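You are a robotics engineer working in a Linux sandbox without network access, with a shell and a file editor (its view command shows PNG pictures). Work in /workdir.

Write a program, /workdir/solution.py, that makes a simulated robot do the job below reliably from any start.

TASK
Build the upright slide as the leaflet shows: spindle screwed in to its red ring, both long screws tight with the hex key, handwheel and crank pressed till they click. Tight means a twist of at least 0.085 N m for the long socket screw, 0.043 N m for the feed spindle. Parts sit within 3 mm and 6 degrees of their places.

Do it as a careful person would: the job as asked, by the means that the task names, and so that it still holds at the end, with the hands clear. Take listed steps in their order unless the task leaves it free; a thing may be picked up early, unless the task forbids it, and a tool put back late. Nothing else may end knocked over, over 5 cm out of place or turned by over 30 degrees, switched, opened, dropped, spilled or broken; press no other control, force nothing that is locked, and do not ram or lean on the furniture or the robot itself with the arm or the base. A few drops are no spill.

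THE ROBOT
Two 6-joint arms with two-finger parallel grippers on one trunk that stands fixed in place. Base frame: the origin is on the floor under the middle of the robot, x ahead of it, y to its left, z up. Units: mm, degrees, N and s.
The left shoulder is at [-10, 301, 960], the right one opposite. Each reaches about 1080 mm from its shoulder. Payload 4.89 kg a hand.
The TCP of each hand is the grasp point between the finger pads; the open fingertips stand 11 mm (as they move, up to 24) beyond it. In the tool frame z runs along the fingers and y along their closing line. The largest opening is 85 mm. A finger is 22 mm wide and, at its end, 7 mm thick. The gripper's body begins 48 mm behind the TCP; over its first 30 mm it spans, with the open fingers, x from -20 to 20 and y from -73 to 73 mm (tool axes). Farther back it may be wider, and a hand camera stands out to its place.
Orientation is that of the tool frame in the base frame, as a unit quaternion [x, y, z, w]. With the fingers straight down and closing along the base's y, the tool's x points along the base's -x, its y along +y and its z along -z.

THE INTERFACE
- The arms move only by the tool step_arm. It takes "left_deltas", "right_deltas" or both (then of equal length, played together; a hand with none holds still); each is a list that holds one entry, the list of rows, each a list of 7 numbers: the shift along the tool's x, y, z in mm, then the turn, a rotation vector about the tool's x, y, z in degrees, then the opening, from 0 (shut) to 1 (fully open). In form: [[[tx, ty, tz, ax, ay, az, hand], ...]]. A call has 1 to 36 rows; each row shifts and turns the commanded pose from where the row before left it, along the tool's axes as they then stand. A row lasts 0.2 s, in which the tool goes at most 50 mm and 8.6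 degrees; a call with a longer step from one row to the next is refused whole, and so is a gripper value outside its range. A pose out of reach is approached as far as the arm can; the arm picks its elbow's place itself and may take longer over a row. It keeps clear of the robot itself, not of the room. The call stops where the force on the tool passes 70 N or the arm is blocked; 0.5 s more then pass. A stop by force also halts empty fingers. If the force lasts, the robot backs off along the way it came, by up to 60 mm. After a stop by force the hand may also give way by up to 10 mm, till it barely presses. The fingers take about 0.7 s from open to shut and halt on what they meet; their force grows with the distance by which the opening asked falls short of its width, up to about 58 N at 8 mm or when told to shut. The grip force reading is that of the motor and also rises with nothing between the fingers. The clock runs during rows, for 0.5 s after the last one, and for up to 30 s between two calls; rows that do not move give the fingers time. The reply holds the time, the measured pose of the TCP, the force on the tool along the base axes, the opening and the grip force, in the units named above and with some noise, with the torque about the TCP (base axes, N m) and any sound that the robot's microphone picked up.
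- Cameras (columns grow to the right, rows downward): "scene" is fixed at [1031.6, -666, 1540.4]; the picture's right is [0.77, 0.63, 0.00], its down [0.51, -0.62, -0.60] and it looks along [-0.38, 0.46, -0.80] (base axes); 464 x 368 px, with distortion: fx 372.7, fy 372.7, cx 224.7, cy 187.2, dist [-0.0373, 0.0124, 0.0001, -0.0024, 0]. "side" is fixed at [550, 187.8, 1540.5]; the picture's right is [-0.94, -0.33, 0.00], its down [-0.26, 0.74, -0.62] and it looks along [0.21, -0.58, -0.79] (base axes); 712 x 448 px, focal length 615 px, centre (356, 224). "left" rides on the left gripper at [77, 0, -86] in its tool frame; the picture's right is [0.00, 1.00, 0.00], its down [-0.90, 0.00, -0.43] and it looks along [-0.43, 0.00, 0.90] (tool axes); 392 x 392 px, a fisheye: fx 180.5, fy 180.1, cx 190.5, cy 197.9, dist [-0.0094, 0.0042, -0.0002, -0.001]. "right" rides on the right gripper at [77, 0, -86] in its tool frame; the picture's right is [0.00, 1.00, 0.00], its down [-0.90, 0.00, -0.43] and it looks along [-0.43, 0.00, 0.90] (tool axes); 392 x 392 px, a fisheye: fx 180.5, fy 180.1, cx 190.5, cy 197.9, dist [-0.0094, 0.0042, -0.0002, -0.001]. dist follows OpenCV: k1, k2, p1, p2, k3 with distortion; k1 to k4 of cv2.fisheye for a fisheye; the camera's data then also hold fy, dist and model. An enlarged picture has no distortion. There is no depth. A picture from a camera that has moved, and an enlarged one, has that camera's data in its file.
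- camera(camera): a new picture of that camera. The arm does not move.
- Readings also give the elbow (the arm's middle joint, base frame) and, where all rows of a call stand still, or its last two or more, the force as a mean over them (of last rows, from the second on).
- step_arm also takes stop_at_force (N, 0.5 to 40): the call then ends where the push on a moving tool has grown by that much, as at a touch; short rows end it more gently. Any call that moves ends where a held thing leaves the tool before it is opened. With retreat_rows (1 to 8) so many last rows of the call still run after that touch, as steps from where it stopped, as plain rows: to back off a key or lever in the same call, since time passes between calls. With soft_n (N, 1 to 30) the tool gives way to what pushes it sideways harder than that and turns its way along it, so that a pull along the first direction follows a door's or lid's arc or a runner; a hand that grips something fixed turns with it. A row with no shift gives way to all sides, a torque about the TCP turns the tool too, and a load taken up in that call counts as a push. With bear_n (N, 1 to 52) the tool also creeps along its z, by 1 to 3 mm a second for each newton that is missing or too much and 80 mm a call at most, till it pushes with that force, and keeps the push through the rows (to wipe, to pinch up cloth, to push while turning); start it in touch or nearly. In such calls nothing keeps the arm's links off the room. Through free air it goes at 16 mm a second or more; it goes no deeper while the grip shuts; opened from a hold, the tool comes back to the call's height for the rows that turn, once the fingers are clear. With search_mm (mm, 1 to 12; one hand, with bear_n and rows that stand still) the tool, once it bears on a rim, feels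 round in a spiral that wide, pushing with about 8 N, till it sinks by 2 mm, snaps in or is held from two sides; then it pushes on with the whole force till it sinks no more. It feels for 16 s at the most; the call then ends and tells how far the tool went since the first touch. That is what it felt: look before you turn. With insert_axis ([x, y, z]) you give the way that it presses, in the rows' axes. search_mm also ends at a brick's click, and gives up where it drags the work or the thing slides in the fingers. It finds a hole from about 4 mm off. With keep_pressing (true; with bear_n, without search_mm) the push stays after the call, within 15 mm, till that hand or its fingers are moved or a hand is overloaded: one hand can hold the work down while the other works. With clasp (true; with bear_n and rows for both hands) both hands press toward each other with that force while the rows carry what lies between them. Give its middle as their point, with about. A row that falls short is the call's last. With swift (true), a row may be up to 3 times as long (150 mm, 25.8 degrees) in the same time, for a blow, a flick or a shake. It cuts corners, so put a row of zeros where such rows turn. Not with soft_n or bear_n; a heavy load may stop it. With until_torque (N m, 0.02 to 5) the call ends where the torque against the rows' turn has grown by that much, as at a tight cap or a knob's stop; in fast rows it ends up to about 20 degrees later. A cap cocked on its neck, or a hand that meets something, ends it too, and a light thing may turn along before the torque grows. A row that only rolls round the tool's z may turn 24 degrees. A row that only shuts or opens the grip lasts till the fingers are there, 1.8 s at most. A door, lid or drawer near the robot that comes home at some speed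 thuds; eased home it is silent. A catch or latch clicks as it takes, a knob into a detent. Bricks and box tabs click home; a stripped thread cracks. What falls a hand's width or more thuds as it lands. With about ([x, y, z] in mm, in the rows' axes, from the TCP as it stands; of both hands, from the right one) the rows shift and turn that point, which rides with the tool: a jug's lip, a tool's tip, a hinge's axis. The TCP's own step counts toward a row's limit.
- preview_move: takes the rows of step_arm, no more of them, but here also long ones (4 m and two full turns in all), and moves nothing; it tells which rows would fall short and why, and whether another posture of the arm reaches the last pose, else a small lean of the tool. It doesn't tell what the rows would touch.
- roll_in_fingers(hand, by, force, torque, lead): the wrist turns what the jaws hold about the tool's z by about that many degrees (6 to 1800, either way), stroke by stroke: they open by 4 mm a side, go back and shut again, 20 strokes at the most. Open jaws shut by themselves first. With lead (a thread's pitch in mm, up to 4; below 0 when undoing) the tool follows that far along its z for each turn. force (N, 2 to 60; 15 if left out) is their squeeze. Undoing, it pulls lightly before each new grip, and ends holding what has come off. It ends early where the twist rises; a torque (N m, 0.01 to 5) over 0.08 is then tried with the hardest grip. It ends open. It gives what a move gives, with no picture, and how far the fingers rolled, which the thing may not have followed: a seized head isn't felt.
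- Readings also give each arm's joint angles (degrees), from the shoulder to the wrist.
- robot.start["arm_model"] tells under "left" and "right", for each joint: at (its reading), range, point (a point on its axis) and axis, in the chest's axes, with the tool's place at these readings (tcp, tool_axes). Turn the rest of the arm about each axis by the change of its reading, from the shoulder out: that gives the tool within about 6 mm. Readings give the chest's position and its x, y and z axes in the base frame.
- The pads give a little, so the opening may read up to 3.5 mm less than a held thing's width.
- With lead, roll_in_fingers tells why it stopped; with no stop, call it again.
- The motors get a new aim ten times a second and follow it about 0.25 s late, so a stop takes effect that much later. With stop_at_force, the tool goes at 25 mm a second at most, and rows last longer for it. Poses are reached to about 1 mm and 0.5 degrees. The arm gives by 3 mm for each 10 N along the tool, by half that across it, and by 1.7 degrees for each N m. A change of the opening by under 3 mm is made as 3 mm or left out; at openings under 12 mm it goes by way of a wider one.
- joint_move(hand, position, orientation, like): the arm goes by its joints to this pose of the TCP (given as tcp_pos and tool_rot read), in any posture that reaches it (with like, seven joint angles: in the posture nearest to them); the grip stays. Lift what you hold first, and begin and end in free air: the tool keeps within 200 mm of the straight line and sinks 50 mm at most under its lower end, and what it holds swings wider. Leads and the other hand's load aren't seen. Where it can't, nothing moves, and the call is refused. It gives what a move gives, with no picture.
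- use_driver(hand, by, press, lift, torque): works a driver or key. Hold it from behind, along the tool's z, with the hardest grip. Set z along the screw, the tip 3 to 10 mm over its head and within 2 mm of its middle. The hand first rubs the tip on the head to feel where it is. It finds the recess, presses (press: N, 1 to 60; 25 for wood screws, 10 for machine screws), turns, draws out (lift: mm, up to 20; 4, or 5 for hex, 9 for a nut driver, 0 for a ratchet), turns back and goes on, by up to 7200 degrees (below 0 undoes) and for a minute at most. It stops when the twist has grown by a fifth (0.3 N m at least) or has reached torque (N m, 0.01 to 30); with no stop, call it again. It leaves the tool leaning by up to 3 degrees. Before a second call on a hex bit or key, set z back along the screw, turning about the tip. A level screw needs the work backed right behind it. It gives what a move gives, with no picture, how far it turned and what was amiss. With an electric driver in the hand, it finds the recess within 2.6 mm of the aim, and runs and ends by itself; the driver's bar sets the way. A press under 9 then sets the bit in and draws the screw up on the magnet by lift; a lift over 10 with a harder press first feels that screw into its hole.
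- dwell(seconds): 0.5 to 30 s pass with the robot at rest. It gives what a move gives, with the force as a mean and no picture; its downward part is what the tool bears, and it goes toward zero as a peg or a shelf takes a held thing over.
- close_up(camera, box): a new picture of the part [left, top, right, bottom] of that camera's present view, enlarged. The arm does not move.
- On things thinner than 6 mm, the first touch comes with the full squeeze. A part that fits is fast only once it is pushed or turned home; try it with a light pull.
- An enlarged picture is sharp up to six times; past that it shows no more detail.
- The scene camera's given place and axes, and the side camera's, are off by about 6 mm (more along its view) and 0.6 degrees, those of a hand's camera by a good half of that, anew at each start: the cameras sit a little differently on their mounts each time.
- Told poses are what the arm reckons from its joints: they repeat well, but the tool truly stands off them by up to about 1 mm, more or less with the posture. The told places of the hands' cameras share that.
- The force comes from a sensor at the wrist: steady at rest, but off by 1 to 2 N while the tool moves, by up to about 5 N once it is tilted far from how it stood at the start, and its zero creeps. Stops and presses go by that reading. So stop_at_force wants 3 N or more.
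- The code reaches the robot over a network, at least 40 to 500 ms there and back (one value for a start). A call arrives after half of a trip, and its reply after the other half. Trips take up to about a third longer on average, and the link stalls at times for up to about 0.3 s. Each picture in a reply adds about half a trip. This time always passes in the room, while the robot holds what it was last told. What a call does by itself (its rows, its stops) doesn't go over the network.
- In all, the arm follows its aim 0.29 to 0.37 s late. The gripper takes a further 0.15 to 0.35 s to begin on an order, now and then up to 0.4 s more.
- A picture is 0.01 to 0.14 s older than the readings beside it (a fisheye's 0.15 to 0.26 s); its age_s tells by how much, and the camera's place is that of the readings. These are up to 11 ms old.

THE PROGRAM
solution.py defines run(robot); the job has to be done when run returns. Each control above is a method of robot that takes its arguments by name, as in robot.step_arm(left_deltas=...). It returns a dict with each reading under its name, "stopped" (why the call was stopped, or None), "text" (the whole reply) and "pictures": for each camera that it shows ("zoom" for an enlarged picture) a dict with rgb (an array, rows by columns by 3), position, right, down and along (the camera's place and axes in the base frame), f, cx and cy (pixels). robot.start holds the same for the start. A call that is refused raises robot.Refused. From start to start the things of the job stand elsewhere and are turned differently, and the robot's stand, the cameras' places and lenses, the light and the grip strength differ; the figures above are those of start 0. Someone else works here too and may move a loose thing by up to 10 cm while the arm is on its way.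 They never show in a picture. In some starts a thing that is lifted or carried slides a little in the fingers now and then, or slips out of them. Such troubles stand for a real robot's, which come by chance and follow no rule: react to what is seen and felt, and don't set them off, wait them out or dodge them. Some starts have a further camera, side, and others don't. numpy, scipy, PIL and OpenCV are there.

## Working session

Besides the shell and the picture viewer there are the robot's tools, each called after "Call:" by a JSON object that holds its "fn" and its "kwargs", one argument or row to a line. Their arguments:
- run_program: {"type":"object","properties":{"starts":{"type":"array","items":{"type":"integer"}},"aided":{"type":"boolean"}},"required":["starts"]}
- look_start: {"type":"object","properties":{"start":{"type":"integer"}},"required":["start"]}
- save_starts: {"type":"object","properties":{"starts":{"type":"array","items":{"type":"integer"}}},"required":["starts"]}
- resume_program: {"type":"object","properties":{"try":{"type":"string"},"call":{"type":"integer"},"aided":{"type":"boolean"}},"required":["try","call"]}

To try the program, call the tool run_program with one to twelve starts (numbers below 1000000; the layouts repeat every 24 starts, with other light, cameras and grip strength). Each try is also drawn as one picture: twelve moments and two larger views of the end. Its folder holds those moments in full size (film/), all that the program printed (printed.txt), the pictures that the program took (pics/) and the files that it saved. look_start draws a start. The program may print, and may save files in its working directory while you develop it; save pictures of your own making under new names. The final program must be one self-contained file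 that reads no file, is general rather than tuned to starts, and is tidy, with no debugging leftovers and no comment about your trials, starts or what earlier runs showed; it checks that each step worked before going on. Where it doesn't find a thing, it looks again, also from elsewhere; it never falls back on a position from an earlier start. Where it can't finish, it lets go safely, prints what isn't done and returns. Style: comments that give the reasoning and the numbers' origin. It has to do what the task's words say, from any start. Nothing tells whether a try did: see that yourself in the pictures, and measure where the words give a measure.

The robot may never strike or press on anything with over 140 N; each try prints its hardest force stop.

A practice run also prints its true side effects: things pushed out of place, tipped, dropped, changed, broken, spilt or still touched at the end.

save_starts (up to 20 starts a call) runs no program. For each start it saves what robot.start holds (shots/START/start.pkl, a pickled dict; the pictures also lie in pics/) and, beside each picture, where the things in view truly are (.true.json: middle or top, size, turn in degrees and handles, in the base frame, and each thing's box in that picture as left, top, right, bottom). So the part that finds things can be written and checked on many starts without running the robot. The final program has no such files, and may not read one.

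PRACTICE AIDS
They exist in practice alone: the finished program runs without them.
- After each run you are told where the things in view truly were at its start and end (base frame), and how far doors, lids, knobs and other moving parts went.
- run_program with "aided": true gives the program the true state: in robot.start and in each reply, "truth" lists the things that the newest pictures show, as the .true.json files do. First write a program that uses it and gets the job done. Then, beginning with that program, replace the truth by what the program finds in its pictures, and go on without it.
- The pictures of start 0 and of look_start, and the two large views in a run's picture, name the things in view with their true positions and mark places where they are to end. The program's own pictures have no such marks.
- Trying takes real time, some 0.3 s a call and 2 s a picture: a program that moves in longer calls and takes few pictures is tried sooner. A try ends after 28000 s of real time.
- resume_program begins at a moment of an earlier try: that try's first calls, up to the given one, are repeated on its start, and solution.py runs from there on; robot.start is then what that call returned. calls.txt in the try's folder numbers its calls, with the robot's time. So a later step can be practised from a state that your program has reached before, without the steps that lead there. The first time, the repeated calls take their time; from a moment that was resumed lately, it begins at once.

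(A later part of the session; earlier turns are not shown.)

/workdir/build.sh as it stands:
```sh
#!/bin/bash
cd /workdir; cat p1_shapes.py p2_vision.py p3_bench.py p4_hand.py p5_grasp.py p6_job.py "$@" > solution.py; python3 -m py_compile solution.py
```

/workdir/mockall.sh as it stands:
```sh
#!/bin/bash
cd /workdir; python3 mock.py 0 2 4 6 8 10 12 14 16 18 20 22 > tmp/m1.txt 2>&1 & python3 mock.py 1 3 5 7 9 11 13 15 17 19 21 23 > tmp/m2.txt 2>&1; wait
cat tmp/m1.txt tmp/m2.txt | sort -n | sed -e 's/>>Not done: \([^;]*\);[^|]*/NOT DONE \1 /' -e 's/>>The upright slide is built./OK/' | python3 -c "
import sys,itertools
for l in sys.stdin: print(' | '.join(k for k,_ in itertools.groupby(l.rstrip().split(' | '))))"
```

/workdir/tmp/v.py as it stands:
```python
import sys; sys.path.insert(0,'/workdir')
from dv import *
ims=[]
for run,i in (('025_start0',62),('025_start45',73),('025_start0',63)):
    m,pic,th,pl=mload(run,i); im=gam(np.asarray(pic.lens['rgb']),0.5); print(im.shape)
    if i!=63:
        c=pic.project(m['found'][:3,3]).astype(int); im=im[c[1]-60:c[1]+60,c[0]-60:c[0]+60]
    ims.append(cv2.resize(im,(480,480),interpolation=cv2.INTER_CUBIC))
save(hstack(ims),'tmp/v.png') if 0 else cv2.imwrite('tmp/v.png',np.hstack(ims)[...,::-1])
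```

```bash
cd /workdir; ls runs | tail -20; head -c 1500 runs/030_start73/calls.txt; echo; grep -h "pick" runs/030_*/log.txt | sed -e 's/.*pick (//' | awk -F"'w', " '{split($1,a,","); split($2,b,","); print a[1], b[1]}' | sort | uniq -c | awk '{printf "%s; ", $0}' | tr -s ' '; grep -n "WHITE\|BLACK\|STEEL" p?_*.py | head
```

```text
029_start35
029_start36
029_start39
029_start42
029_start51
029_start58
029_start69
030_start73
030_start75
030_start81
030_start82
030_start84
030_start87
031_start87
032_start87
033_start87
034_start87
035_start87
036_start87
037_start87
1 4.4 s step_arm
2 6.6 s step_arm
3 10.8 s step_arm
4 11.0 s close_up
5 13.6 s step_arm
6 13.8 s close_up
7 16.1 s step_arm
8 16.2 s close_up
9 18.5 s step_arm
10 18.7 s close_up
11 21.1 s step_arm
12 21.2 s close_up
13 25.4 s step_arm
14 25.5 s close_up
15 29.8 s step_arm
16 30.0 s close_up
17 34.5 s step_arm
18 34.7 s close_up
19 41.5 s step_arm
20 41.6 s close_up
21 43.1 s step_arm
22 45.1 s step_arm
23 48.6 s step_arm
24 49.5 s step_arm
25 50.9 s step_arm
26 53.0 s step_arm
27 53.2 s close_up
28 55.4 s step_arm
29 55.6 s close_up
30 58.8 s step_arm
31 59.1 s close_up
32 61.5 s step_arm
33 61.7 s close_up
34 64.0 s step_arm
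35 64.1 s close_up
36 66.4 s step_arm
37 66.6 s close_up
38 69.2 s step_arm
39 69.4 s close_up
40 71.7 s step_arm
41 71.9 s close_up
42 74.1 s step_arm
43 74.3 s close_up
44 82.5 s step_arm
45 82.7 s close_up
46 84.9 s step_arm
47 85.1 s close_up
48 87.4 s step_arm
49 87.6 s close_up
50 107.1 s step_arm
51 107.3 s close_up
52 109.6 s step_arm
53 111.2 s step_arm
54 111.4 s close_up
55 114.0 s step_arm
56 116.9 s step_arm
57 117.1 s close_up
58 120.0 s step_arm
59 121.5 s step_arm
60 123.3 s step_arm
61 126.3 s step_arm
62 128.0 s step_arm
63 130.0 s step_arm
64 131.3 s step_arm
65 136.7 s step_arm
66 136.9 s close_up
67 138.9 s step_arm
68 140.5 s step_arm
69 140.7 s close_up
70 141.1 s close_up
71 142.6 s step_arm
72 143.8 s step_arm
73 145.4 s step_arm
74 145.6 s close_up
75 147.6 s step_arm
76 149.3 s step_arm
77 151.1 s step_arm
78 152.9 s step_arm

 1 'buffer ring' 22.7; 1 'buffer ring' 22.8; 1 'buffer ring' 23.0; 2 'buffer ring' 23.1; 4 'buffer ring' 23.5; 1 'buffer ring' 23.7; 1 'buffer ring' 23.8; 1 'buffer ring' 24.0; 1 'buffer ring' 24.1; 1 'collar' 24.8; 1 'collar' 24.9; 1 'collar' 25.3; 1 'collar' 25.6; 1 'column' 13.2; 1 'column' 13.3; 1 'column' 13.4; 4 'column' 13.6; 1 'column' 13.9; 2 'column' 14.0; 2 'column' 14.1; 5 'crank' 12.8; 1 'crank' 12.9; 1 'crank' 13.2; 1 'foot' 75.9; 2 'foot' 76.0; 1 'handwheel' 51.9; 1 'handwheel' 53.0; 1 'handwheel' 53.9; 1 'handwheel' 54.1; 2 'head plate' 31.9; 5 'head plate' 32.0; 2 'head plate' 76.0; 3 'key' 67.8; 8 'key' 68.0; 1 'screw' 10.0; 1 'screw' 6.4; 2 'screw' 9.5; 2 'screw' 9.6; 6 'screw' 9.7; 1 'spindle' 10.0; 1 'spindle' 10.1; 1 'spindle' 9.6; 3 'spindle' 9.9; 1 'table' 33.8; 1 'table' 33.9; 3 'table' 34.0; 3 'table' 34.1; 3 'thrust ring' 19.2; 1 'thrust ring' 19.4; 1 'thrust ring' 19.6; 1 'thrust ring' 20.0; 1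 'thrust ring' 20.1; 1 'thrust ring' 20.2; 1 [ 377.2|184] pick RAISED the fingers did not close on the buffer ring ; 1 [1132.8|478] pick RAISED the screw left the fingers ; p3_bench.py:8:WHITE = ((-0.38, -0.14, 0.7), (0.12, 0.1, 0.5))
p3_bench.py:9:BLACK = ((-0.39, -0.13, -1.0), (0.14, 0.12, 0.5))
p3_bench.py:10:STEEL = ((-0.33, -0.12, 0.3), (0.15, 0.12, 0.9))
p3_bench.py:17:    "table": WHITE, "collar": WHITE, "handwheel": WHITE,
p3_bench.py:18:    "crank": BLACK, "screw": BLACK, "column": STEEL, "spindle": STEEL,
```

```bash
cd /workdir; (timeout 570 ./mockall.sh) 2>&1 | cut -c1-260
```

```text
0 | OK | 440 calls 94 pics 1100s cpu 24
1 | move table 15 | OK | 458 calls 96 pics 1162s cpu 24
2 | move crank 15 | OK | 457 calls 96 pics 1175s cpu 23
3 | move head plate 25 | stand key [-3. 68.  4.] | move crank 15 | OK | 524 calls 108 pics 1285s cpu 30
4 | move buffer ring 25 | OK | 459 calls 96 pics 1165s cpu 23
5 | move crank 0 | OK | 456 calls 96 pics 1128s cpu 22
6 | move collar 25 | OK | 455 calls 96 pics 1161s cpu 23
7 | move foot 0 | OK | 458 calls 96 pics 1152s cpu 21
8 | move buffer ring 35 | move table 35 | OK | 471 calls 98 pics 1202s cpu 22
9 | move table 0 | move foot 0 | move crank 25 | OK | 499 calls 101 pics 1197s cpu 46
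10 | move crank 0 | OK | 448 calls 96 pics 1099s cpu 23
11 | move foot 0 | move collar 25 | move buffer ring 25 | move head plate 0 | OK | 519 calls 102 pics 1266s cpu 24
12 | move foot 0 | move buffer ring 25 | stand key [ 169. -366.    0.] | move thrust ring 25 | move head plate 15 | move crank 0 | OK | 579 calls 114 pics 1392s cpu 43
13 | OK | 439 calls 94 pics 1094s cpu 19
14 | OK | 434 calls 94 pics 1086s cpu 17
15 | move foot 0 | move head plate 15 | move crank 55 | stand key [ -37. -280.    0.] | move thrust ring 15 | OK | 569 calls 112 pics 1371s cpu 42
16 | move crank 0 | OK | 456 calls 96 pics 1120s cpu 20
17 | move foot 0 | move crank 15 | OK | 481 calls 99 pics 1170s cpu 22
18 | move crank 35 | move table 45 | move head plate 35 | OK | 499 calls 101 pics 1269s cpu 22
19 | move head plate 35 | move crank 25 | OK | 467 calls 98 pics 1157s cpu 20
20 | OK | 433 calls 94 pics 1077s cpu 20
21 | move foot 15 | stand key [91. 68.  4.] | move collar 0 | move crank 0 | OK | 542 calls 110 pics 1290s cpu 88
22 | move crank 0 | OK | 456 calls 96 pics 1120s cpu 19
23 | move head plate 25 | move crank 0 | OK | 470 calls 98 pics 1143s cpu 21
```

```bash
cd /workdir; grep -n -B12 -A22 "'w', 6.4" runs/030_*/log.txt | cut -c1-260
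```

```text
runs/030_start87/log.txt-256-[ 982.4|398]   settle [  0.28   0.63 -15.35] 0.34 [-0.12 -0.37 -0.95] 0.34 [ 0.18  0.33 -0.45] 0.34 [ 0.18  0.33 -0.15] 0.34 [-0.62 -0.47  0.05] 0.34
runs/030_start87/log.txt-257-[ 990.5|399]     step_arm {'stop_at_force': 8, 'soft_n': 3} [904.1, -405.8, 950.3] F [-0.5, -0.7, -0.6] T [0.04, -0.05, 0.01] w 10.0 
runs/030_start87/log.txt-258-[ 998.7|400]     step_arm {'stop_at_force': 8, 'soft_n': 3} [904.7, -405.4, 893.9] F [-1.3, -1.3, 1.3] T [0.03, -0.03, 0.02] w 10.0 
runs/030_start87/log.txt-259-[1000.3|401]     step_arm {'stop_at_force': 8, 'soft_n': 3} [905.1, -404.9, 893.8] F [-0.9, -1.0, 1.5] T [-0.02, -0.13, 0.02] w 10.0 stopped in row 5 (right hand): the force on the tool changed by as muc
runs/030_start87/log.txt-260-[1000.3|401] lower_onto ('miss', array([2.72, 2.17, 0.45])) cpu 0.9
runs/030_start87/log.txt-261-[1001.6|402]     step_arm {} [911.1, -407.7, 911.2] F [1.0, -1.3, 1.0] T [0.14, -0.03, 0.0] w 21.2 stopped in row 1 (right hand): the force on the tool passed its limit  stops so far: 1, the hardest at 147 N
runs/030_start87/log.txt-262-[1003.1|403]     step_arm {} [910.1, -406.9, 938.5] F [-0.5, -0.9, -0.3] T [0.11, -0.06, 0.0] w 19.6  heard: thud stops so far: 1, the hardest at 147 N
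runs/030_start87/log.txt-263-[1003.1|403] attempt ('=======', 'fit', [('screw', -24.0)], True) cpu 2.0
runs/030_start87/log.txt-264-[1007.1|405] look tilt 0 dist 159 f 827 cpu 0.2
runs/030_start87/log.txt-265-[1007.1|405]   match65 inspect screw q0.90 [-0.    2.06] [817.58 -72.26 744.35] truth long socket screw [ 0.18  0.26 -0.31] tilt 2
runs/030_start87/log.txt-266-[1015.3|409]   settle [ -0.27   0.25 -15.49] 0.27 [ 0.63 -0.45  0.41] 0.22 [-0.07  0.25  0.01] 0.22
runs/030_start87/log.txt-267-[1018.2|410]     step_arm {'stop_at_force': 6} [822.3, -72.5, 880.9] F [-0.6, -1.0, 0.2] T [0.12, -0.07, 0.02] w 23.6  stops so far: 1, the hardest at 147 N
runs/030_start87/log.txt:268:[1022.1|412] pick ('screw', '[822.53 -72.25 881.41] z[-0.04 -0.   -1.  ] yaw 80', 24, 'w', 6.4, 'hold', '[ -0.39   0.   136.83] z[ 0. -0. -1.] yaw -10') cpu 0.0
runs/030_start87/log.txt-269-[1029.9|416] look tilt 0 dist 249 f 437 cpu 0.3
runs/030_start87/log.txt-270-[1029.9|416]   match66 track_foot foot q0.30 [ 0.85 -1.19  2.33] [ 893.83 -429.18  740.34] 
runs/030_start87/log.txt-271-[1038.5|420] look tilt 0 dist 320 f 309 cpu 0.5
runs/030_start87/log.txt-272-[1041.6|422] look tilt 8 dist 320 f 91 cpu 0.2
runs/030_start87/log.txt-273-[1047.8|424] look tilt 8 dist 320 f 411 cpu 0.3
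runs/030_start87/log.txt-274-[1051.4|426] look tilt 0 dist 320 f 314 cpu 0.2
runs/030_start87/log.txt-275-[1054.1|428] look tilt 0 dist 320 f 316 cpu 0.2
runs/030_start87/log.txt-276-[1056.8|430] look tilt 0 dist 320 f 316 cpu 0.2
runs/030_start87/log.txt-277-[1059.7|432] look tilt 0 dist 320 f 316 cpu 0.2
runs/030_start87/log.txt-278-[1062.4|434] look tilt 0 dist 319 f 314 cpu 0.2
runs/030_start87/log.txt-279-[1065.1|436] look tilt 0 dist 320 f 316 cpu 0.2
runs/030_start87/log.txt-280-[1078.8|441] look tilt 0 dist 320 f 313 cpu 0.5
runs/030_start87/log.txt-281-[1084.3|445] look tilt 0 dist 320 f 313 cpu 0.3
runs/030_start87/log.txt-282-[1087.0|447] look tilt 0 dist 319 f 322 cpu 0.2
runs/030_start87/log.txt-283-[1087.0|447] ##   setback: the foot was not where it had been
runs/030_start87/log.txt-284-[1093.7|450] look tilt 0 dist 250 f 412 cpu 0.2
runs/030_start87/log.txt-285-[1093.7|450]   match67 track_foot foot q0.73 [-0.09  0.49 -0.14] [ 925.82 -426.02  740.34] truth slide foot [ 0.18  1.02 -0.34] tilt 0
runs/030_start87/log.txt-286-[1096.1|452] look tilt 0 dist 139 f 832 cpu 0.2
runs/030_start87/log.txt-287-[1096.1|452]   match68 aim face q0.23 [ 2.08 -2.3 ] [ 907.13 -440.35  864.34] 
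runs/030_start87/log.txt-288-[1096.1|452] ##   setback: the seat is not to be seen
runs/030_start87/log.txt-289-[1103.8|456] look tilt 0 dist 240 f 826 cpu 0.6
runs/030_start87/log.txt-290-[1103.8|456]   match69 aim face q0.99 [-0.58  0.31] [781.58 -71.94 776.34] 
```

```bash
cd /workdir; sed -n 290,312p runs/030_start87/log.txt | cut -c1-260; cat v.py
```

```text
[1103.8|456]   match69 aim face q0.99 [-0.58  0.31] [781.58 -71.94 776.34] 
[1103.8|457]   match70 hold screw q0.81 [ 1.47 -0.41  0.78  0.08  0.01] [845.61 -27.78 789.12] 
[1103.8|457] measure_hold (True, '[  1.34  -3.51 136.8 ] z[-0.01  0.02 -1.  ] yaw -10') cpu 0.5
[1109.5|461]   match71 seat screw q0.77 [0.01] [781.44 -72.7  794.55] 
[1109.5|461] measure_hold (True, '[  1.34  -3.51 136.81] z[-0.01  0.02 -1.  ] yaw -10') cpu 0.1
[1117.7|465]   settle [  0.2    0.67 -15.21] 0.28 [-0.3  -0.23 -0.51] 0.28 [-0.3  -0.23 -0.51] 0.28 [-0.   -0.43 -0.01] 0.28 [ 0.2  -0.43  0.09] 0.28
[1124.2|466]     step_arm {'stop_at_force': 8, 'soft_n': 3} [781.5, -69.8, 871.0] F [-0.4, -0.8, -0.7] T [0.1, -0.04, 0.01] w 8.0  stops so far: 1, the hardest at 147 N
[1131.4|468] lower_onto RAISED the screw does not go home
[1131.4|468] stand RAISED the screw does not go home
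[1131.4|468] ##   setback: the screw does not go home
[1137.4|472] look tilt 0 dist 250 f 419 cpu 0.2
[1137.4|472]   match72 track_foot foot q0.73 [-0.02 -0.07 -0.02] [ 925.76 -426.04  740.34] truth slide foot [ 0.24  1.04 -0.34] tilt 0
[1142.1|476] look tilt 0 dist 140 f 823 cpu 0.2
[1142.1|476]   match73 aim face q0.23 [ 1.3  -2.61] [ 906.28 -440.68  864.34] 
[1142.1|476] ##   setback: the seat is not to be seen
[1149.7|480] look tilt 0 dist 240 f 826 cpu 0.7
[1149.7|480]   match74 aim face q0.99 [-0.52  0.37] [781.64 -71.88 776.34] 
[1149.7|481]   match75 hold screw q0.78 [ 1.48 -0.3   0.31  0.07  0.01] [846.38 -27.26 789.51] 
[1149.7|481] measure_hold (True, '[  0.35  -3.43 136.81] z[-0.    0.02 -1.  ] yaw -10') cpu 0.6
[1155.5|485]   match76 seat screw q0.77 [0.] [781.51 -71.19 793.74] 
[1155.5|485] measure_hold (True, '[  0.35  -3.43 136.81] z[-0.    0.02 -1.  ] yaw -10') cpu 0.2
[1163.7|489]   settle [  0.25  -0.77 -14.41] 0.13 [-0.25  0.63 -0.61] 0.13 [-0.35  0.43 -0.01] 0.13 [ 0.45 -0.07  0.29] 0.13 [-0.15  0.43  0.19] 0.13
[1170.3|490]     step_arm {'stop_at_force': 8, 'soft_n': 3} [781.8, -71.1, 871.4] F [-0.7, -0.6, -1.0] T [0.07, -0.08, 0.01] w 8.0  stops so far: 1, the hardest at 147 N
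"""v.py RUN id id ... : overlays of found poses, enlarged"""
from dv import *
run=sys.argv[1]; ims=[]
for i in map(int,sys.argv[2:]):
    m,pic,th,pl=mload(run,i); th.pose=m['found']; ims.append(overlay(pic,th,scale=1.0,text=f"{i} {m['who']}"))
    if len(sys.argv)<6: ims.append(gam(np.asarray(pic.lens['rgb']),0.7))
save(tile(ims,4 if len(ims)!=6 else 3),'tmp/v.png')
```

```bash
cd /workdir; ./build.sh hooks.py
```

```text
(no output)
```

Call:
{"fn": "run_program", "kwargs": {
  "starts": [108,111,99,117,105,106],
  "aided": true
}}

```text
start 108: the program ran to its end; ended at 809 s after 323 calls; force stops 0; side effects: none; picture: runs/038_start108/film.png
truly, at the start (base frame, mm): slide foot middle [885.0, -204.0, 751.0], turned -16.0 degrees; guide column middle [785.0, -90.0, 794.0], turned -90.0 degrees; red buffer ring middle [751.0, -159.0, 744.0], turned -91.0 degrees; guide column middle [830.0, -90.0, 794.0], turned -90.0 degrees; red buffer ring middle [969.0, 8.0, 744.0], turned -30.0 degrees; slide table middle [767.0, -228.0, 761.0], turned -115.0 degrees; thrust ring middle [919.0, 44.0, 743.0], turned 65.0 degrees; head plate middle [930.0, -460.0, 748.0], turned 9.0 degrees; graduated collar middle [868.0, -305.0, 746.0], turned 37.0 degrees; long socket screw middle [784.0, -22.0, 806.0], turned -90.0 degrees; long socket screw middle [820.0, -22.0, 806.0], turned -90.0 degrees; feed spindle middle [875.0, -90.0, 786.0], turned -90.0 degrees; slide handwheel middle [943.0, -339.0, 748.0], turned 8.0 degrees; crank handle middle [761.0, 33.0, 746.0], turned 0.0 degrees; stepped shaft middle [780.0, 90.0, 774.0], turned -90.0 degrees; gear spacer middle [770.0, 190.0, 744.0], turned -90.0 degrees
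truly, at the end (base frame, mm): slide foot middle [795.0, -355.0, 751.0], turned -16.0 degrees; guide column middle [772.0, -348.0, 802.0], turned 38.0 degrees; red buffer ring middle [818.0, -361.0, 766.0], turned -38.0 degrees; guide column middle [818.0, -362.0, 802.0], turned -70.0 degrees; red buffer ring middle [772.0, -348.0, 766.0], turned -32.0 degrees; slide table middle [794.0, -359.0, 791.0], turned -17.0 degrees; thrust ring middle [770.0, -179.0, 743.0], turned 66.0 degrees; head plate middle [930.0, -459.0, 748.0], turned 11.0 degrees; graduated collar middle [868.0, -305.0, 746.0], turned 37.0 degrees; long socket screw middle [784.0, -22.0, 806.0], turned -90.0 degrees; long socket screw middle [820.0, -22.0, 806.0], turned -90.0 degrees; feed spindle middle [795.0, -355.0, 844.0], turned -32.0 degrees; slide handwheel middle [943.0, -339.0, 748.0], turned 8.0 degrees; crank handle middle [761.0, 33.0, 746.0], turned 0.0 degrees; blue hex key middle [957.0, -457.0, 793.0], turned -170.0 degrees; leaflet middle [1174.0, -235.0, 873.0], turned -104.0 degrees
  setback: no way to take hold of the key
  setback: no hole to stand the key in
  setback: no hole to stand the key in
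  setback: no hole to stand the key in
  setback: no hole to stand the key in
  setback: no hole to stand the key in
  setback: no hole to stand the key in
  setback: no hole to stand the key in
  setback: no hole to stand the key in
  setback: no hole to stand the key in
  setback: no hole to stand the key in
  setback: no hole to stand the key in
Not done: fitting the thrust ring; fitting the head plate; putting a screw in; putting a screw in; tightening a screw; tightening a screw; putting the key back; fitting the collar; fitting the handwheel; pressing the handwheel home; fitting the crank; pressing the crank home; clearing the hands

start 111: the program ran to its end; ended at 1626 s after 803 calls; force stops 0; side effects: none; picture: runs/038_start111/film.png
truly, at the start (base frame, mm): slide foot middle [934.0, -276.0, 751.0], turned -73.0 degrees; guide column middle [785.0, -140.0, 794.0], turned -90.0 degrees; red buffer ring middle [735.0, -368.0, 744.0], turned 96.0 degrees; guide column middle [830.0, -140.0, 794.0], turned -90.0 degrees; red buffer ring middle [754.0, -280.0, 744.0], turned -72.0 degrees; slide table middle [763.0, -198.0, 761.0], turned 24.0 degrees; thrust ring middle [914.0, -14.0, 743.0], turned -57.0 degrees; head plate middle [960.0, -523.0, 748.0], turned 5.0 degrees; graduated collar middle [830.0, -294.0, 746.0], turned -38.0 degrees; long socket screw middle [784.0, -72.0, 806.0], turned -90.0 degrees; long socket screw middle [820.0, -72.0, 806.0], turned -90.0 degrees; feed spindle middle [875.0, -140.0, 786.0], turned -90.0 degrees; slide handwheel middle [819.0, -378.0, 748.0], turned 137.0 degrees; crank handle middle [1020.0, -118.0, 746.0], turned -12.0 degrees; door middle [150.0, -656.0, 999.0], turned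 to 0.0 degrees (shut 0.0, open 100.0); stepped shaft middle [780.0, 40.0, 774.0], turned -90.0 degrees
truly, at the end (base frame, mm): slide foot middle [895.0, -431.0, 751.0], turned -102.0 degrees; guide column middle [899.0, -407.0, 802.0], turned 22.0 degrees; red buffer ring middle [899.0, -407.0, 766.0], turned 157.0 degrees; guide column middle [890.0, -454.0, 802.0], turned -83.0 degrees; red buffer ring middle [889.0, -454.0, 766.0], turned -80.0 degrees; slide table middle [891.0, -430.0, 791.0], turned -101.0 degrees; thrust ring middle [895.0, -431.0, 848.0], turned -159.0 degrees; head plate middle [895.0, -430.0, 856.0], turned 78.0 degrees; graduated collar middle [895.0, -431.0, 870.0], turned 6.0 degrees; long socket screw middle [900.0, -407.0, 808.0], turned 47.0 degrees; long socket screw middle [890.0, -454.0, 808.0], turned -114.0 degrees; feed spindle middle [894.0, -430.0, 844.0], turned -26.0 degrees; slide handwheel middle [894.0, -430.0, 885.0], turned -101.0 degrees; crank handle middle [891.0, -449.0, 903.0], turned -134.0 degrees; leaflet middle [1189.0, -284.0, 873.0], turned -84.0 degrees; blue hex key middle [876.0, -72.0, 797.0], turned -89.0 degrees
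truly, parts that move: door turns from 0 (shut) to 100 (open) degrees: 0 at the start, 0 to 0 on the way, 0 at the end
  setback: the collar left the fingers
  setback: the crank left the fingers
  setback: the crank is not where it was
The upright slide is built.

start 99: the program ran to its end; ended at 1444 s after 683 calls; force stops 0; side effects: none; picture: runs/038_start99/film.png
truly, at the start (base frame, mm): slide foot middle [830.0, -309.0, 751.0], turned 88.0 degrees; guide column middle [685.0, -140.0, 794.0], turned -90.0 degrees; red buffer ring middle [748.0, -464.0, 744.0], turned -135.0 degrees; guide column middle [730.0, -140.0, 794.0], turned -90.0 degrees; red buffer ring middle [912.0, -231.0, 744.0], turned -168.0 degrees; slide table middle [711.0, -263.0, 761.0], turned -43.0 degrees; thrust ring middle [927.0, -345.0, 743.0], turned 96.0 degrees; head plate middle [758.0, -521.0, 748.0], turned -169.0 degrees; graduated collar middle [628.0, -136.0, 746.0], turned 157.0 degrees; long socket screw middle [684.0, -72.0, 806.0], turned -90.0 degrees; long socket screw middle [720.0, -72.0, 806.0], turned -90.0 degrees; feed spindle middle [775.0, -140.0, 786.0], turned -90.0 degrees; slide handwheel middle [900.0, -436.0, 748.0], turned 97.0 degrees; crank handle middle [825.0, -153.0, 746.0], turned 149.0 degrees; stepped shaft middle [680.0, 40.0, 774.0], turned -90.0 degrees; short shaft middle [715.0, 40.0, 767.0], turned -90.0 degrees
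truly, at the end (base frame, mm): slide foot middle [830.0, -309.0, 751.0], turned 88.0 degrees; guide column middle [831.0, -285.0, 802.0], turned 137.0 degrees; red buffer ring middle [831.0, -285.0, 766.0], turned -50.0 degrees; guide column middle [830.0, -333.0, 802.0], turned -94.0 degrees; red buffer ring middle [829.0, -333.0, 766.0], turned 146.0 degrees; slide table middle [826.0, -309.0, 791.0], turned -91.0 degrees; thrust ring middle [830.0, -309.0, 848.0], turned -132.0 degrees; head plate middle [830.0, -309.0, 856.0], turned -92.0 degrees; graduated collar middle [830.0, -309.0, 870.0], turned 90.0 degrees; long socket screw middle [831.0, -285.0, 808.0], turned 131.0 degrees; long socket screw middle [829.0, -333.0, 808.0], turned -90.0 degrees; feed spindle middle [830.0, -309.0, 844.0], turned 179.0 degrees; slide handwheel middle [830.0, -309.0, 885.0], turned -91.0 degrees; crank handle middle [830.0, -328.0, 903.0], turned 85.0 degrees; leaflet middle [1087.0, -347.0, 873.0], turned -80.0 degrees; blue hex key middle [777.0, -71.0, 797.0], turned -90.0 degrees
The upright slide is built.

start 117: the program ran to its end; ended at 1798 s after 765 calls; force stops 0; side effects: none; picture: runs/038_start117/film.png
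truly, at the start (base frame, mm): slide foot middle [825.0, -579.0, 751.0], turned -8.0 degrees; guide column middle [735.0, -190.0, 794.0], turned -90.0 degrees; red buffer ring middle [771.0, -284.0, 744.0], turned 23.0 degrees; guide column middle [780.0, -190.0, 794.0], turned -90.0 degrees; red buffer ring middle [847.0, -324.0, 744.0], turned -159.0 degrees; slide table middle [929.0, -391.0, 761.0], turned -79.0 degrees; thrust ring middle [790.0, -347.0, 743.0], turned 116.0 degrees; head plate middle [818.0, -415.0, 748.0], turned -90.0 degrees; graduated collar middle [787.0, -157.0, 746.0], turned 89.0 degrees; long socket screw middle [734.0, -122.0, 806.0], turned -90.0 degrees; long socket screw middle [770.0, -122.0, 806.0], turned -90.0 degrees; feed spindle middle [825.0, -190.0, 786.0], turned -90.0 degrees; slide handwheel middle [694.0, -300.0, 748.0], turned 138.0 degrees; crank handle middle [888.0, -234.0, 746.0], turned 123.0 degrees; stepped shaft middle [730.0, -10.0, 774.0], turned -90.0 degrees; short shaft middle [765.0, -10.0, 767.0], turned -90.0 degrees
truly, at the end (base frame, mm): slide foot middle [819.0, -531.0, 751.0], turned -8.0 degrees; guide column middle [843.0, -534.0, 802.0], turned -110.0 degrees; red buffer ring middle [796.0, -527.0, 766.0], turned 22.0 degrees; guide column middle [795.0, -527.0, 802.0], turned -85.0 degrees; red buffer ring middle [843.0, -534.0, 766.0], turned -160.0 degrees; slide table middle [820.0, -527.0, 791.0], turned 171.0 degrees; thrust ring middle [819.0, -531.0, 848.0], turned 122.0 degrees; head plate middle [819.0, -531.0, 856.0], turned -9.0 degrees; graduated collar middle [819.0, -531.0, 870.0], turned 81.0 degrees; long socket screw middle [843.0, -534.0, 808.0], turned 25.0 degrees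; long socket screw middle [795.0, -527.0, 808.0], turned 36.0 degrees; feed spindle middle [819.0, -531.0, 844.0], turned -40.0 degrees; slide handwheel middle [819.0, -531.0, 885.0], turned 172.0 degrees; crank handle middle [800.0, -528.0, 903.0], turned 22.0 degrees; leaflet middle [1101.0, -348.0, 873.0], turned -93.0 degrees
truly, parts that move: door turns from 0 (shut) to 100 (open) degrees: 0 at the start, 0 to 0 on the way, 0 at the end
  setback: the fingers did not close on the table
  setback: the table is not where it was
  setback: the collar is out of reach
  setback: the collar is out of reach
The upright slide is built.

start 105: the program ran to its end; ended at 1394 s after 681 calls; force stops 0; side effects: none; picture: runs/038_start105/film.png
truly, at the start (base frame, mm): slide foot middle [954.0, -349.0, 751.0], turned -85.0 degrees; guide column middle [785.0, -190.0, 794.0], turned -90.0 degrees; red buffer ring middle [879.0, -259.0, 744.0], turned -79.0 degrees; guide column middle [830.0, -190.0, 794.0], turned -90.0 degrees; red buffer ring middle [811.0, -65.0, 744.0], turned -154.0 degrees; slide table middle [852.0, -360.0, 761.0], turned -103.0 degrees; thrust ring middle [743.0, -295.0, 743.0], turned 64.0 degrees; head plate middle [799.0, -509.0, 748.0], turned -97.0 degrees; graduated collar middle [760.0, -390.0, 746.0], turned -108.0 degrees; long socket screw middle [784.0, -122.0, 806.0], turned -90.0 degrees; long socket screw middle [820.0, -122.0, 806.0], turned -90.0 degrees; feed spindle middle [875.0, -190.0, 786.0], turned -90.0 degrees; slide handwheel middle [937.0, -474.0, 748.0], turned -39.0 degrees; crank handle middle [928.0, -214.0, 746.0], turned -178.0 degrees; stepped shaft middle [780.0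, -10.0, 774.0], turned -90.0 degrees; short shaft middle [815.0, -10.0, 767.0], turned -90.0 degrees
truly, at the end (base frame, mm): slide foot middle [894.0, -356.0, 751.0], turned -86.0 degrees; guide column middle [892.0, -332.0, 802.0], turned 122.0 degrees; red buffer ring middle [892.0, -332.0, 766.0], turned -53.0 degrees; guide column middle [896.0, -380.0, 802.0], turned -83.0 degrees; red buffer ring middle [896.0, -380.0, 766.0], turned -26.0 degrees; slide table middle [890.0, -356.0, 791.0], turned -85.0 degrees; thrust ring middle [894.0, -356.0, 848.0], turned -5.0 degrees; head plate middle [894.0, -356.0, 856.0], turned -86.0 degrees; graduated collar middle [894.0, -356.0, 870.0], turned -164.0 degrees; long socket screw middle [892.0, -332.0, 808.0], turned 5.0 degrees; long socket screw middle [896.0, -380.0, 808.0], turned 16.0 degrees; feed spindle middle [894.0, -356.0, 844.0], turned 154.0 degrees; slide handwheel middle [894.0, -356.0, 885.0], turned -85.0 degrees; crank handle middle [896.0, -375.0, 903.0], turned 36.0 degrees; blue hex key middle [877.0, -124.0, 797.0], turned -90.0 degrees; leaflet middle [1186.0, -325.0, 873.0], turned -86.0 degrees
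  setback: the head plate left the fingers
The upright slide is built.

start 106: the program ran to its end; ended at 1373 s after 612 calls; force stops 0; side effects: none; picture: runs/038_start106/film.png
truly, at the start (base frame, mm): slide foot middle [719.0, 414.0, 751.0], turned -58.0 degrees; guide column middle [513.0, 456.0, 794.0], turned -45.0 degrees; red buffer ring middle [627.0, 461.0, 744.0], turned 75.0 degrees; guide column middle [544.0, 488.0, 794.0], turned -45.0 degrees; red buffer ring middle [816.0, 312.0, 744.0], turned -121.0 degrees; slide table middle [552.0, 375.0, 761.0], turned 6.0 degrees; thrust ring middle [704.0, 578.0, 743.0], turned -21.0 degrees; head plate middle [669.0, 277.0, 748.0], turned -65.0 degrees; graduated collar middle [782.0, 501.0, 746.0], turned 15.0 degrees; long socket screw middle [464.0, 503.0, 806.0], turned -45.0 degrees; long socket screw middle [489.0, 529.0, 806.0], turned -45.0 degrees; feed spindle middle [576.0, 520.0, 786.0], turned -45.0 degrees; slide handwheel middle [869.0, 251.0, 748.0], turned 136.0 degrees; crank handle middle [574.0, 649.0, 747.0], turned -30.0 degrees; blue hex key middle [529.0, 569.0, 797.0], turned -45.0 degrees; stepped shaft middle [382.0, 580.0, 774.0], turned -45.0 degrees
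truly, at the end (base frame, mm): slide foot middle [718.0, 414.0, 751.0], turned -58.0 degrees; guide column middle [705.0, 435.0, 802.0], turned 68.0 degrees; red buffer ring middle [730.0, 394.0, 766.0], turned 82.0 degrees; guide column middle [731.0, 394.0, 802.0], turned -60.0 degrees; red buffer ring middle [705.0, 435.0, 766.0], turned -156.0 degrees; slide table middle [715.0, 412.0, 791.0], turned -58.0 degrees; thrust ring middle [718.0, 414.0, 848.0], turned -65.0 degrees; head plate middle [718.0, 414.0, 856.0], turned -58.0 degrees; graduated collar middle [718.0, 414.0, 870.0], turned -34.0 degrees; long socket screw middle [705.0, 435.0, 808.0], turned 151.0 degrees; long socket screw middle [731.0, 394.0, 808.0], turned 63.0 degrees; feed spindle middle [718.0, 414.0, 844.0], turned 33.0 degrees; slide handwheel middle [718.0, 414.0, 885.0], turned -56.0 degrees; crank handle middle [728.0, 398.0, 903.0], turned 15.0 degrees; door middle [429.0, -358.0, 999.0], turned to 0.0 degrees (shut 0.0, open 100.0); blue hex key middle [528.0, 569.0, 797.0], turned -45.0 degrees
truly, parts that move: door turns from 0 (shut) to 100 (open) degrees: 0 at the start, 0 to 0 on the way, 0 at the end
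The upright slide is built.
```

```bash
cd /workdir; grep -n "pick\|stand\|relocate\|##\|attempt\|inspect" runs/038_start108/log.txt | cut -c1-250 | head -90
```

```text
16:[  52.8| 24] attempt ('=======', 'find_bench', [], True) cpu 3.5
34:[ 131.5| 59] pick ('foot', '[ 884.56 -204.32  756.55] z[ 0. -0. -1.] yaw -16', 85, 'w', 76.0, 'hold', '[-0.27 -0.   14.05] z[ 0.    0.01 -1.  ] yaw -180') cpu 0.1
39:[ 148.4| 68] relocate ('foot', array([ 794.05, -355.54,  752.85])) cpu 1.2
42:[ 151.8| 71] attempt ('=======', 'ready_foot', [], True) cpu 21.7
47:[ 178.1| 82] pick ('buffer ring', '[967.55  -2.69 766.91] z[ 0.12  0.7  -0.71] yaw -100', 38, 'w', 22.7, 'hold', '[-11.09   0.    23.73] z[ 0.7  -0.   -0.71] yaw -97') cpu 0.1
54:[ 202.9| 95] attempt ('=======', 'lay_out', [], True) cpu 9.7
56:[ 210.8| 99]   match9 inspect column q0.89 [0.45 0.24] [785.08 -90.38 745.85] truth guide column [-0.29  0.77 -1.85] tilt 0
59:[ 225.7|105] pick ('column', '[785.51 -91.19 849.97] z[-0.    0.01 -1.  ] yaw -140', 28, 'w', 14.1, 'hold', '[ -0.13  -0.   103.55] z[ 0. -0. -1.] yaw 131') cpu 0.0
71:[ 249.5|119] attempt ('=======', 'fit', [('column', -24.0)], True) cpu 2.2
73:[ 253.6|122]   match14 inspect column q0.90 [-0.19 -0.02] [830.15 -90.74 745.85] truth guide column [-0.13  0.57 -1.85] tilt 0
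76:[ 269.6|130] pick ('column', '[830.11 -90.39 849.98] z[ 0. -0. -1.] yaw -20', 28, 'w', 13.1, 'hold', '[  0.47  -0.   104.25] z[-0.   -0.01 -1.  ] yaw -110') cpu 0.0
88:[ 297.9|148] attempt ('=======', 'fit', [('column', 24.0)], True) cpu 2.1
93:[ 317.8|160] pick ('buffer ring', '[ 869.5  -204.9   765.79] z[ 0. -0. -1.] yaw -10', 38, 'w', 24.0, 'hold', '[-0.21 -0.   23.45] z[-0. -0. -1.] yaw -10') cpu 0.0
106:[ 356.7|182] attempt ('=======', 'fit', [('buffer ring', -24.0)], True) cpu 2.4
111:[ 380.1|194] pick ('buffer ring', '[ 751.52 -158.94  765.79] z[ 0. -0. -1.] yaw -50', 38, 'w', 23.2, 'hold', '[-0.05  0.   24.25] z[-0. -0. -1.] yaw -50') cpu 0.0
124:[ 416.5|213] attempt ('=======', 'fit', [('buffer ring', 24.0)], True) cpu 2.3
130:[ 436.2|222] pick ('table', '[ 767.18 -228.56  783.76] z[-0. -0. -1.] yaw -115', 48, 'w', 33.9, 'hold', '[-0.29  4.   41.64] z[ 0. -0. -1.] yaw 0') cpu 0.0
144:[ 475.4|241] attempt ('=======', 'fit', [('table', 0)], True) cpu 2.3
146:[ 479.5|244]   match33 inspect spindle q0.78 [-0.23 -0.24] [875.21 -90.94 745.85] truth feed spindle [-0.03  0.77 -2.35] tilt 0
149:[ 492.4|250] pick ('spindle', '[874.86 -90.59 831.  ] z[ 0. -0. -1.] yaw -70', 24, 'w', 9.9, 'hold', '[ 0.    0.   84.65] z[ 0. -0. -1.] yaw -160') cpu 0.0
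161:[ 511.4|263] attempt ('=======', 'bring', [('spindle', 0)], True) cpu 2.4
168:[ 679.7|271] attempt ('=======', 'screw_in_spindle', [], True) cpu 0.3
172:[ 706.5|277]   match39 inspect key q0.98 [ 0.2  -0.09 -0.4 ] [876.54 -22.9  745.85] truth blue hex key [-0.17  0.82 -1.25] tilt 0
175:[ 725.1|284] pick ('key', '[876.06 -22.74 848.9 ] z[ 0.18 -0.   -0.98] yaw -0', 82, 'w', 68.0, 'hold', '[ 18.79  -0.   102.23] z[-0.17  0.   -0.99] yaw -90') cpu 0.1
185:[ 754.0|298] stand ('key', array([ 953.03, -455.91,  794.25])) cpu 1.9
190:[ 782.4|310] pick ('thrust ring', '[918.62  40.12 768.45] z[ 0.07  0.42 -0.91] yaw 80', 34, 'w', 20.0, 'hold', '[ 8.76  0.   25.96] z[-0.42  0.   -0.91] yaw 81') cpu 0.2
196:[ 804.9|322]   match45 inspect key q0.85 [0.83 3.17 0.5 ] [ 952.96 -455.47  741.87] truth blue hex key [ 3.59  1.36 -1.18] tilt 6
197:[ 804.9|322] stand RAISED no way to take hold of the key
198:[ 804.9|322] relocate RAISED no way to take hold of the key
199:[ 804.9|322] ##   setback: no way to take hold of the key
200:[ 804.9|322] stand RAISED no hole to stand the key in
201:[ 804.9|322] ##   setback: no hole to stand the key in
202:[ 804.9|322] stand RAISED no hole to stand the key in
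203:[ 804.9|322] ##   setback: no hole to stand the key in
204:[ 804.9|322] stand RAISED no hole to stand the key in
205:[ 804.9|322] ##   setback: no hole to stand the key in
206:[ 804.9|322] stand RAISED no hole to stand the key in
207:[ 804.9|322] ##   setback: no hole to stand the key in
208:[ 804.9|322] stand RAISED no hole to stand the key in
209:[ 804.9|322] ##   setback: no hole to stand the key in
210:[ 804.9|322] attempt ('=======', 'fit', [('thrust ring', 0)], False) cpu 21.3
211:[ 804.9|322] stand RAISED no hole to stand the key in
212:[ 804.9|322] ##   setback: no hole to stand the key in
213:[ 804.9|322] stand RAISED no hole to stand the key in
214:[ 804.9|322] ##   setback: no hole to stand the key in
215:[ 804.9|322] stand RAISED no hole to stand the key in
216:[ 804.9|322] ##   setback: no hole to stand the key in
217:[ 804.9|322] stand RAISED no hole to stand the key in
218:[ 804.9|322] ##   setback: no hole to stand the key in
219:[ 804.9|322] stand RAISED no hole to stand the key in
220:[ 804.9|322] ##   setback: no hole to stand the key in
221:[ 804.9|322] stand RAISED no hole to stand the key in
222:[ 804.9|322] ##   setback: no hole to stand the key in
223:[ 804.9|322] attempt ('=======', 'clear_hands', [], False) cpu 0.2
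225:[ 809.1|323] ## Not done: fitting the thrust ring; fitting the head plate; putting a screw in; putting a screw in; tightening a screw; tightening a screw; putting the key back; fitting the collar; fitting the handwheel; pressing the handwheel hom
```

View /workdir/runs/038_start108/film.png

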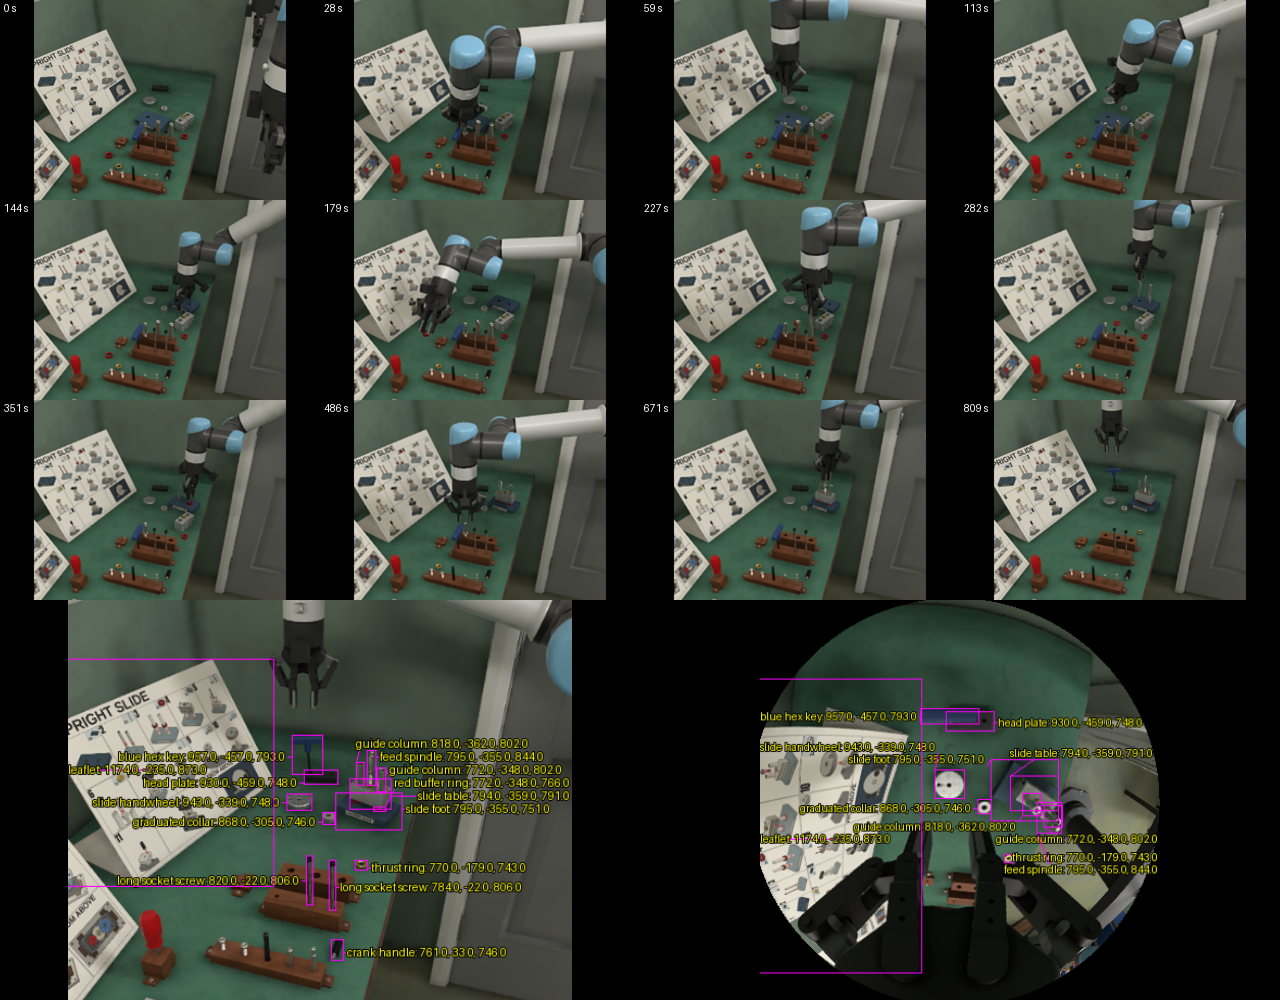

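```bash
cd /workdir; grep -n -B7 -A7 "## " runs/038_start117/log.txt | cut -c1-230 | head -90
```

```text
115-[ 393.1|186] attempt ('=======', 'fit', [('buffer ring', 24.0)], True) cpu 2.5
116-[ 396.5|188] look tilt 0 dist 161 f 502 cpu 0.2
117-[ 396.5|188]   match25 find_again table q0.98 [0.05 0.36 0.02] [ 933.24 -389.71  740.86] truth slide table [-0.31 -0.55 -0.86] tilt 0
118-[ 396.5|188]   match26 find_again face q0.85 [0.47 8.26 1.55] [ 933.29 -389.7   740.86] 
119-[ 406.6|191]   settle [ -0.69  -0.05 -15.43] 0.21 [0.31 0.25 0.27] 0.21
120-[ 409.5|192]     step_arm {'stop_at_force': 6} [929.0, -390.8, 782.6] F [-0.2, 0.0, 0.1] T [0.02, 0.0, 0.01] w 48.1 
121-[ 414.9|195] pick RAISED the fingers did not close on the table
122:[ 414.9|195] ##   setback: the fingers did not close on the table
123-[ 418.3|198] look tilt 0 dist 160 f 447 cpu 0.2
124-[ 418.3|198]   match27 find_again table q0.13 [ 0.22 -1.35 -0.07] [ 931.9  -389.76  740.86] 
125-[ 418.3|198]   match28 find_again face q0.14 [-0.02  0.42 -2.18] [ 925.8  -393.37  740.86] 
126-[ 418.3|198]   match29 find_again table q0.27 [ -2.48 -21.3  -21.74] [ 911.97 -411.63  740.86] 
127-[ 418.3|198]   match30 find_again face q0.32 [ -2.53 -21.41 -20.97] [ 903.94 -411.99  740.86] 
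128:[ 418.3|198] ##   setback: the table is not where it was
129-[ 425.0|201] look tilt 0 dist 320 f 296 cpu 0.2
130-[ 427.7|203] look tilt 0 dist 320 f 296 cpu 0.2
131-[ 431.6|205] look tilt 0 dist 320 f 418 cpu 0.2
132-[ 434.5|207] look tilt 0 dist 320 f 418 cpu 0.2
133-[ 437.3|209] look tilt 0 dist 319 f 418 cpu 0.2
134-[ 440.0|211] look tilt 0 dist 320 f 418 cpu 0.2
135-[ 442.9|213] look tilt 0 dist 320 f 418 cpu 0.2
--
390-[1336.1|566]     step_arm {'stop_at_force': 8, 'soft_n': 3} [825.6, -121.5, 846.8] F [0.4, 0.1, 1.0] T [0.03, 0.12, 0.01] w 68.1 stopped in row 13 (right hand): the force on the tool changed by as mu
391-[1336.1|566] lower_onto ('miss', array([ 0.73,  0.02, -0.06])) cpu 0.6
392-[1341.2|569] stand ('key', array([ 825.46, -121.5 ,  797.26])) cpu 1.0
393-[1341.2|569] attempt ('=======', 'return_key', [], True) cpu 1.0
394-[1345.8|573] look tilt 0 dist 160 f 827 cpu 0.3
395-[1345.8|573]   match95 find_again collar q0.96 [ 0.16 -0.52] [ 786.95 -157.21  740.86] truth graduated collar [ 0.05  0.21 -0.76] tilt 0
396-[1345.8|573] relocate RAISED the collar is out of reach
397:[1345.8|573] ##   setback: the collar is out of reach
398-[1369.5|575] look tilt 0 dist 160 f 836 cpu 0.2
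399-[1369.5|575]   match96 find_again collar q0.97 [-0.12  0.24] [ 786.83 -156.96  740.86] truth graduated collar [ 0.17 -0.04 -0.76] tilt 0
400-[1369.5|575] relocate RAISED the collar is out of reach
401:[1369.5|575] ##   setback: the collar is out of reach
402-[1394.3|577] look tilt 0 dist 160 f 831 cpu 0.2
403-[1394.3|577]   match97 find_again collar q0.96 [0.04 0.05] [ 786.87 -156.92  740.86] truth graduated collar [ 0.13 -0.08 -0.76] tilt 0
404-[1426.8|579] look tilt 0 dist 160 f 527 cpu 0.2
405-[1426.8|579]   match98 inspect key q0.98 [-0.44  0.09  0.2 ] [ 825.4  -121.48  744.86] truth blue hex key [ 0.41 -0.44 -0.26] tilt 0
406-[1433.0|582]   settle [ -0.04   0.16 -15.47] 0.27 [-0.44  0.06  0.13] 0.27
407-[1436.0|583]     step_arm {'stop_at_force': 6} [826.2, -121.8, 846.3] F [1.0, 0.0, 0.2] T [0.06, 0.18, -0.01] w 82.5 
408-[1440.7|585] pick ('key', '[ 825.76 -121.64  846.23] z[-0.  0. -1.] yaw -1', 82, 'w', 68.1, 'hold', '[  0.7    0.   100.94] z[-0.  0. -1.] yaw -90') cpu 0.0
--
517-[1779.8|757] attempt ('=======', 'fit', [('crank', 19.0)], True) cpu 4.9
518-[1787.5|761]   settle [-0.08  0.01  0.16] 0.41
519-[1791.0|762]     step_arm {'stop_at_force': 5} [800.6, -527.6, 946.0] F [0.4, -0.1, 2.1] T [0.07, 0.06, 0.01] w 0.0 stopped in row 13 (right hand): the force on the tool changed by as mu
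520-[1791.0|762] touch 0.23566304055384535 cpu 0.1
521-[1794.0|763]     step_arm {'bear_n': 25} [800.3, -527.6, 944.6] F [-3.5, 0.7, 25.1] T [0.1, 0.15, 0.01] w 0.0  heard: snap
522-[1795.5|764] attempt ('=======', 'press', [], True) cpu 0.1
523-[1797.7|765] attempt ('=======', 'clear_hands', [], True) cpu 0.0
524:[1797.7|765] ## The upright slide is built.
```

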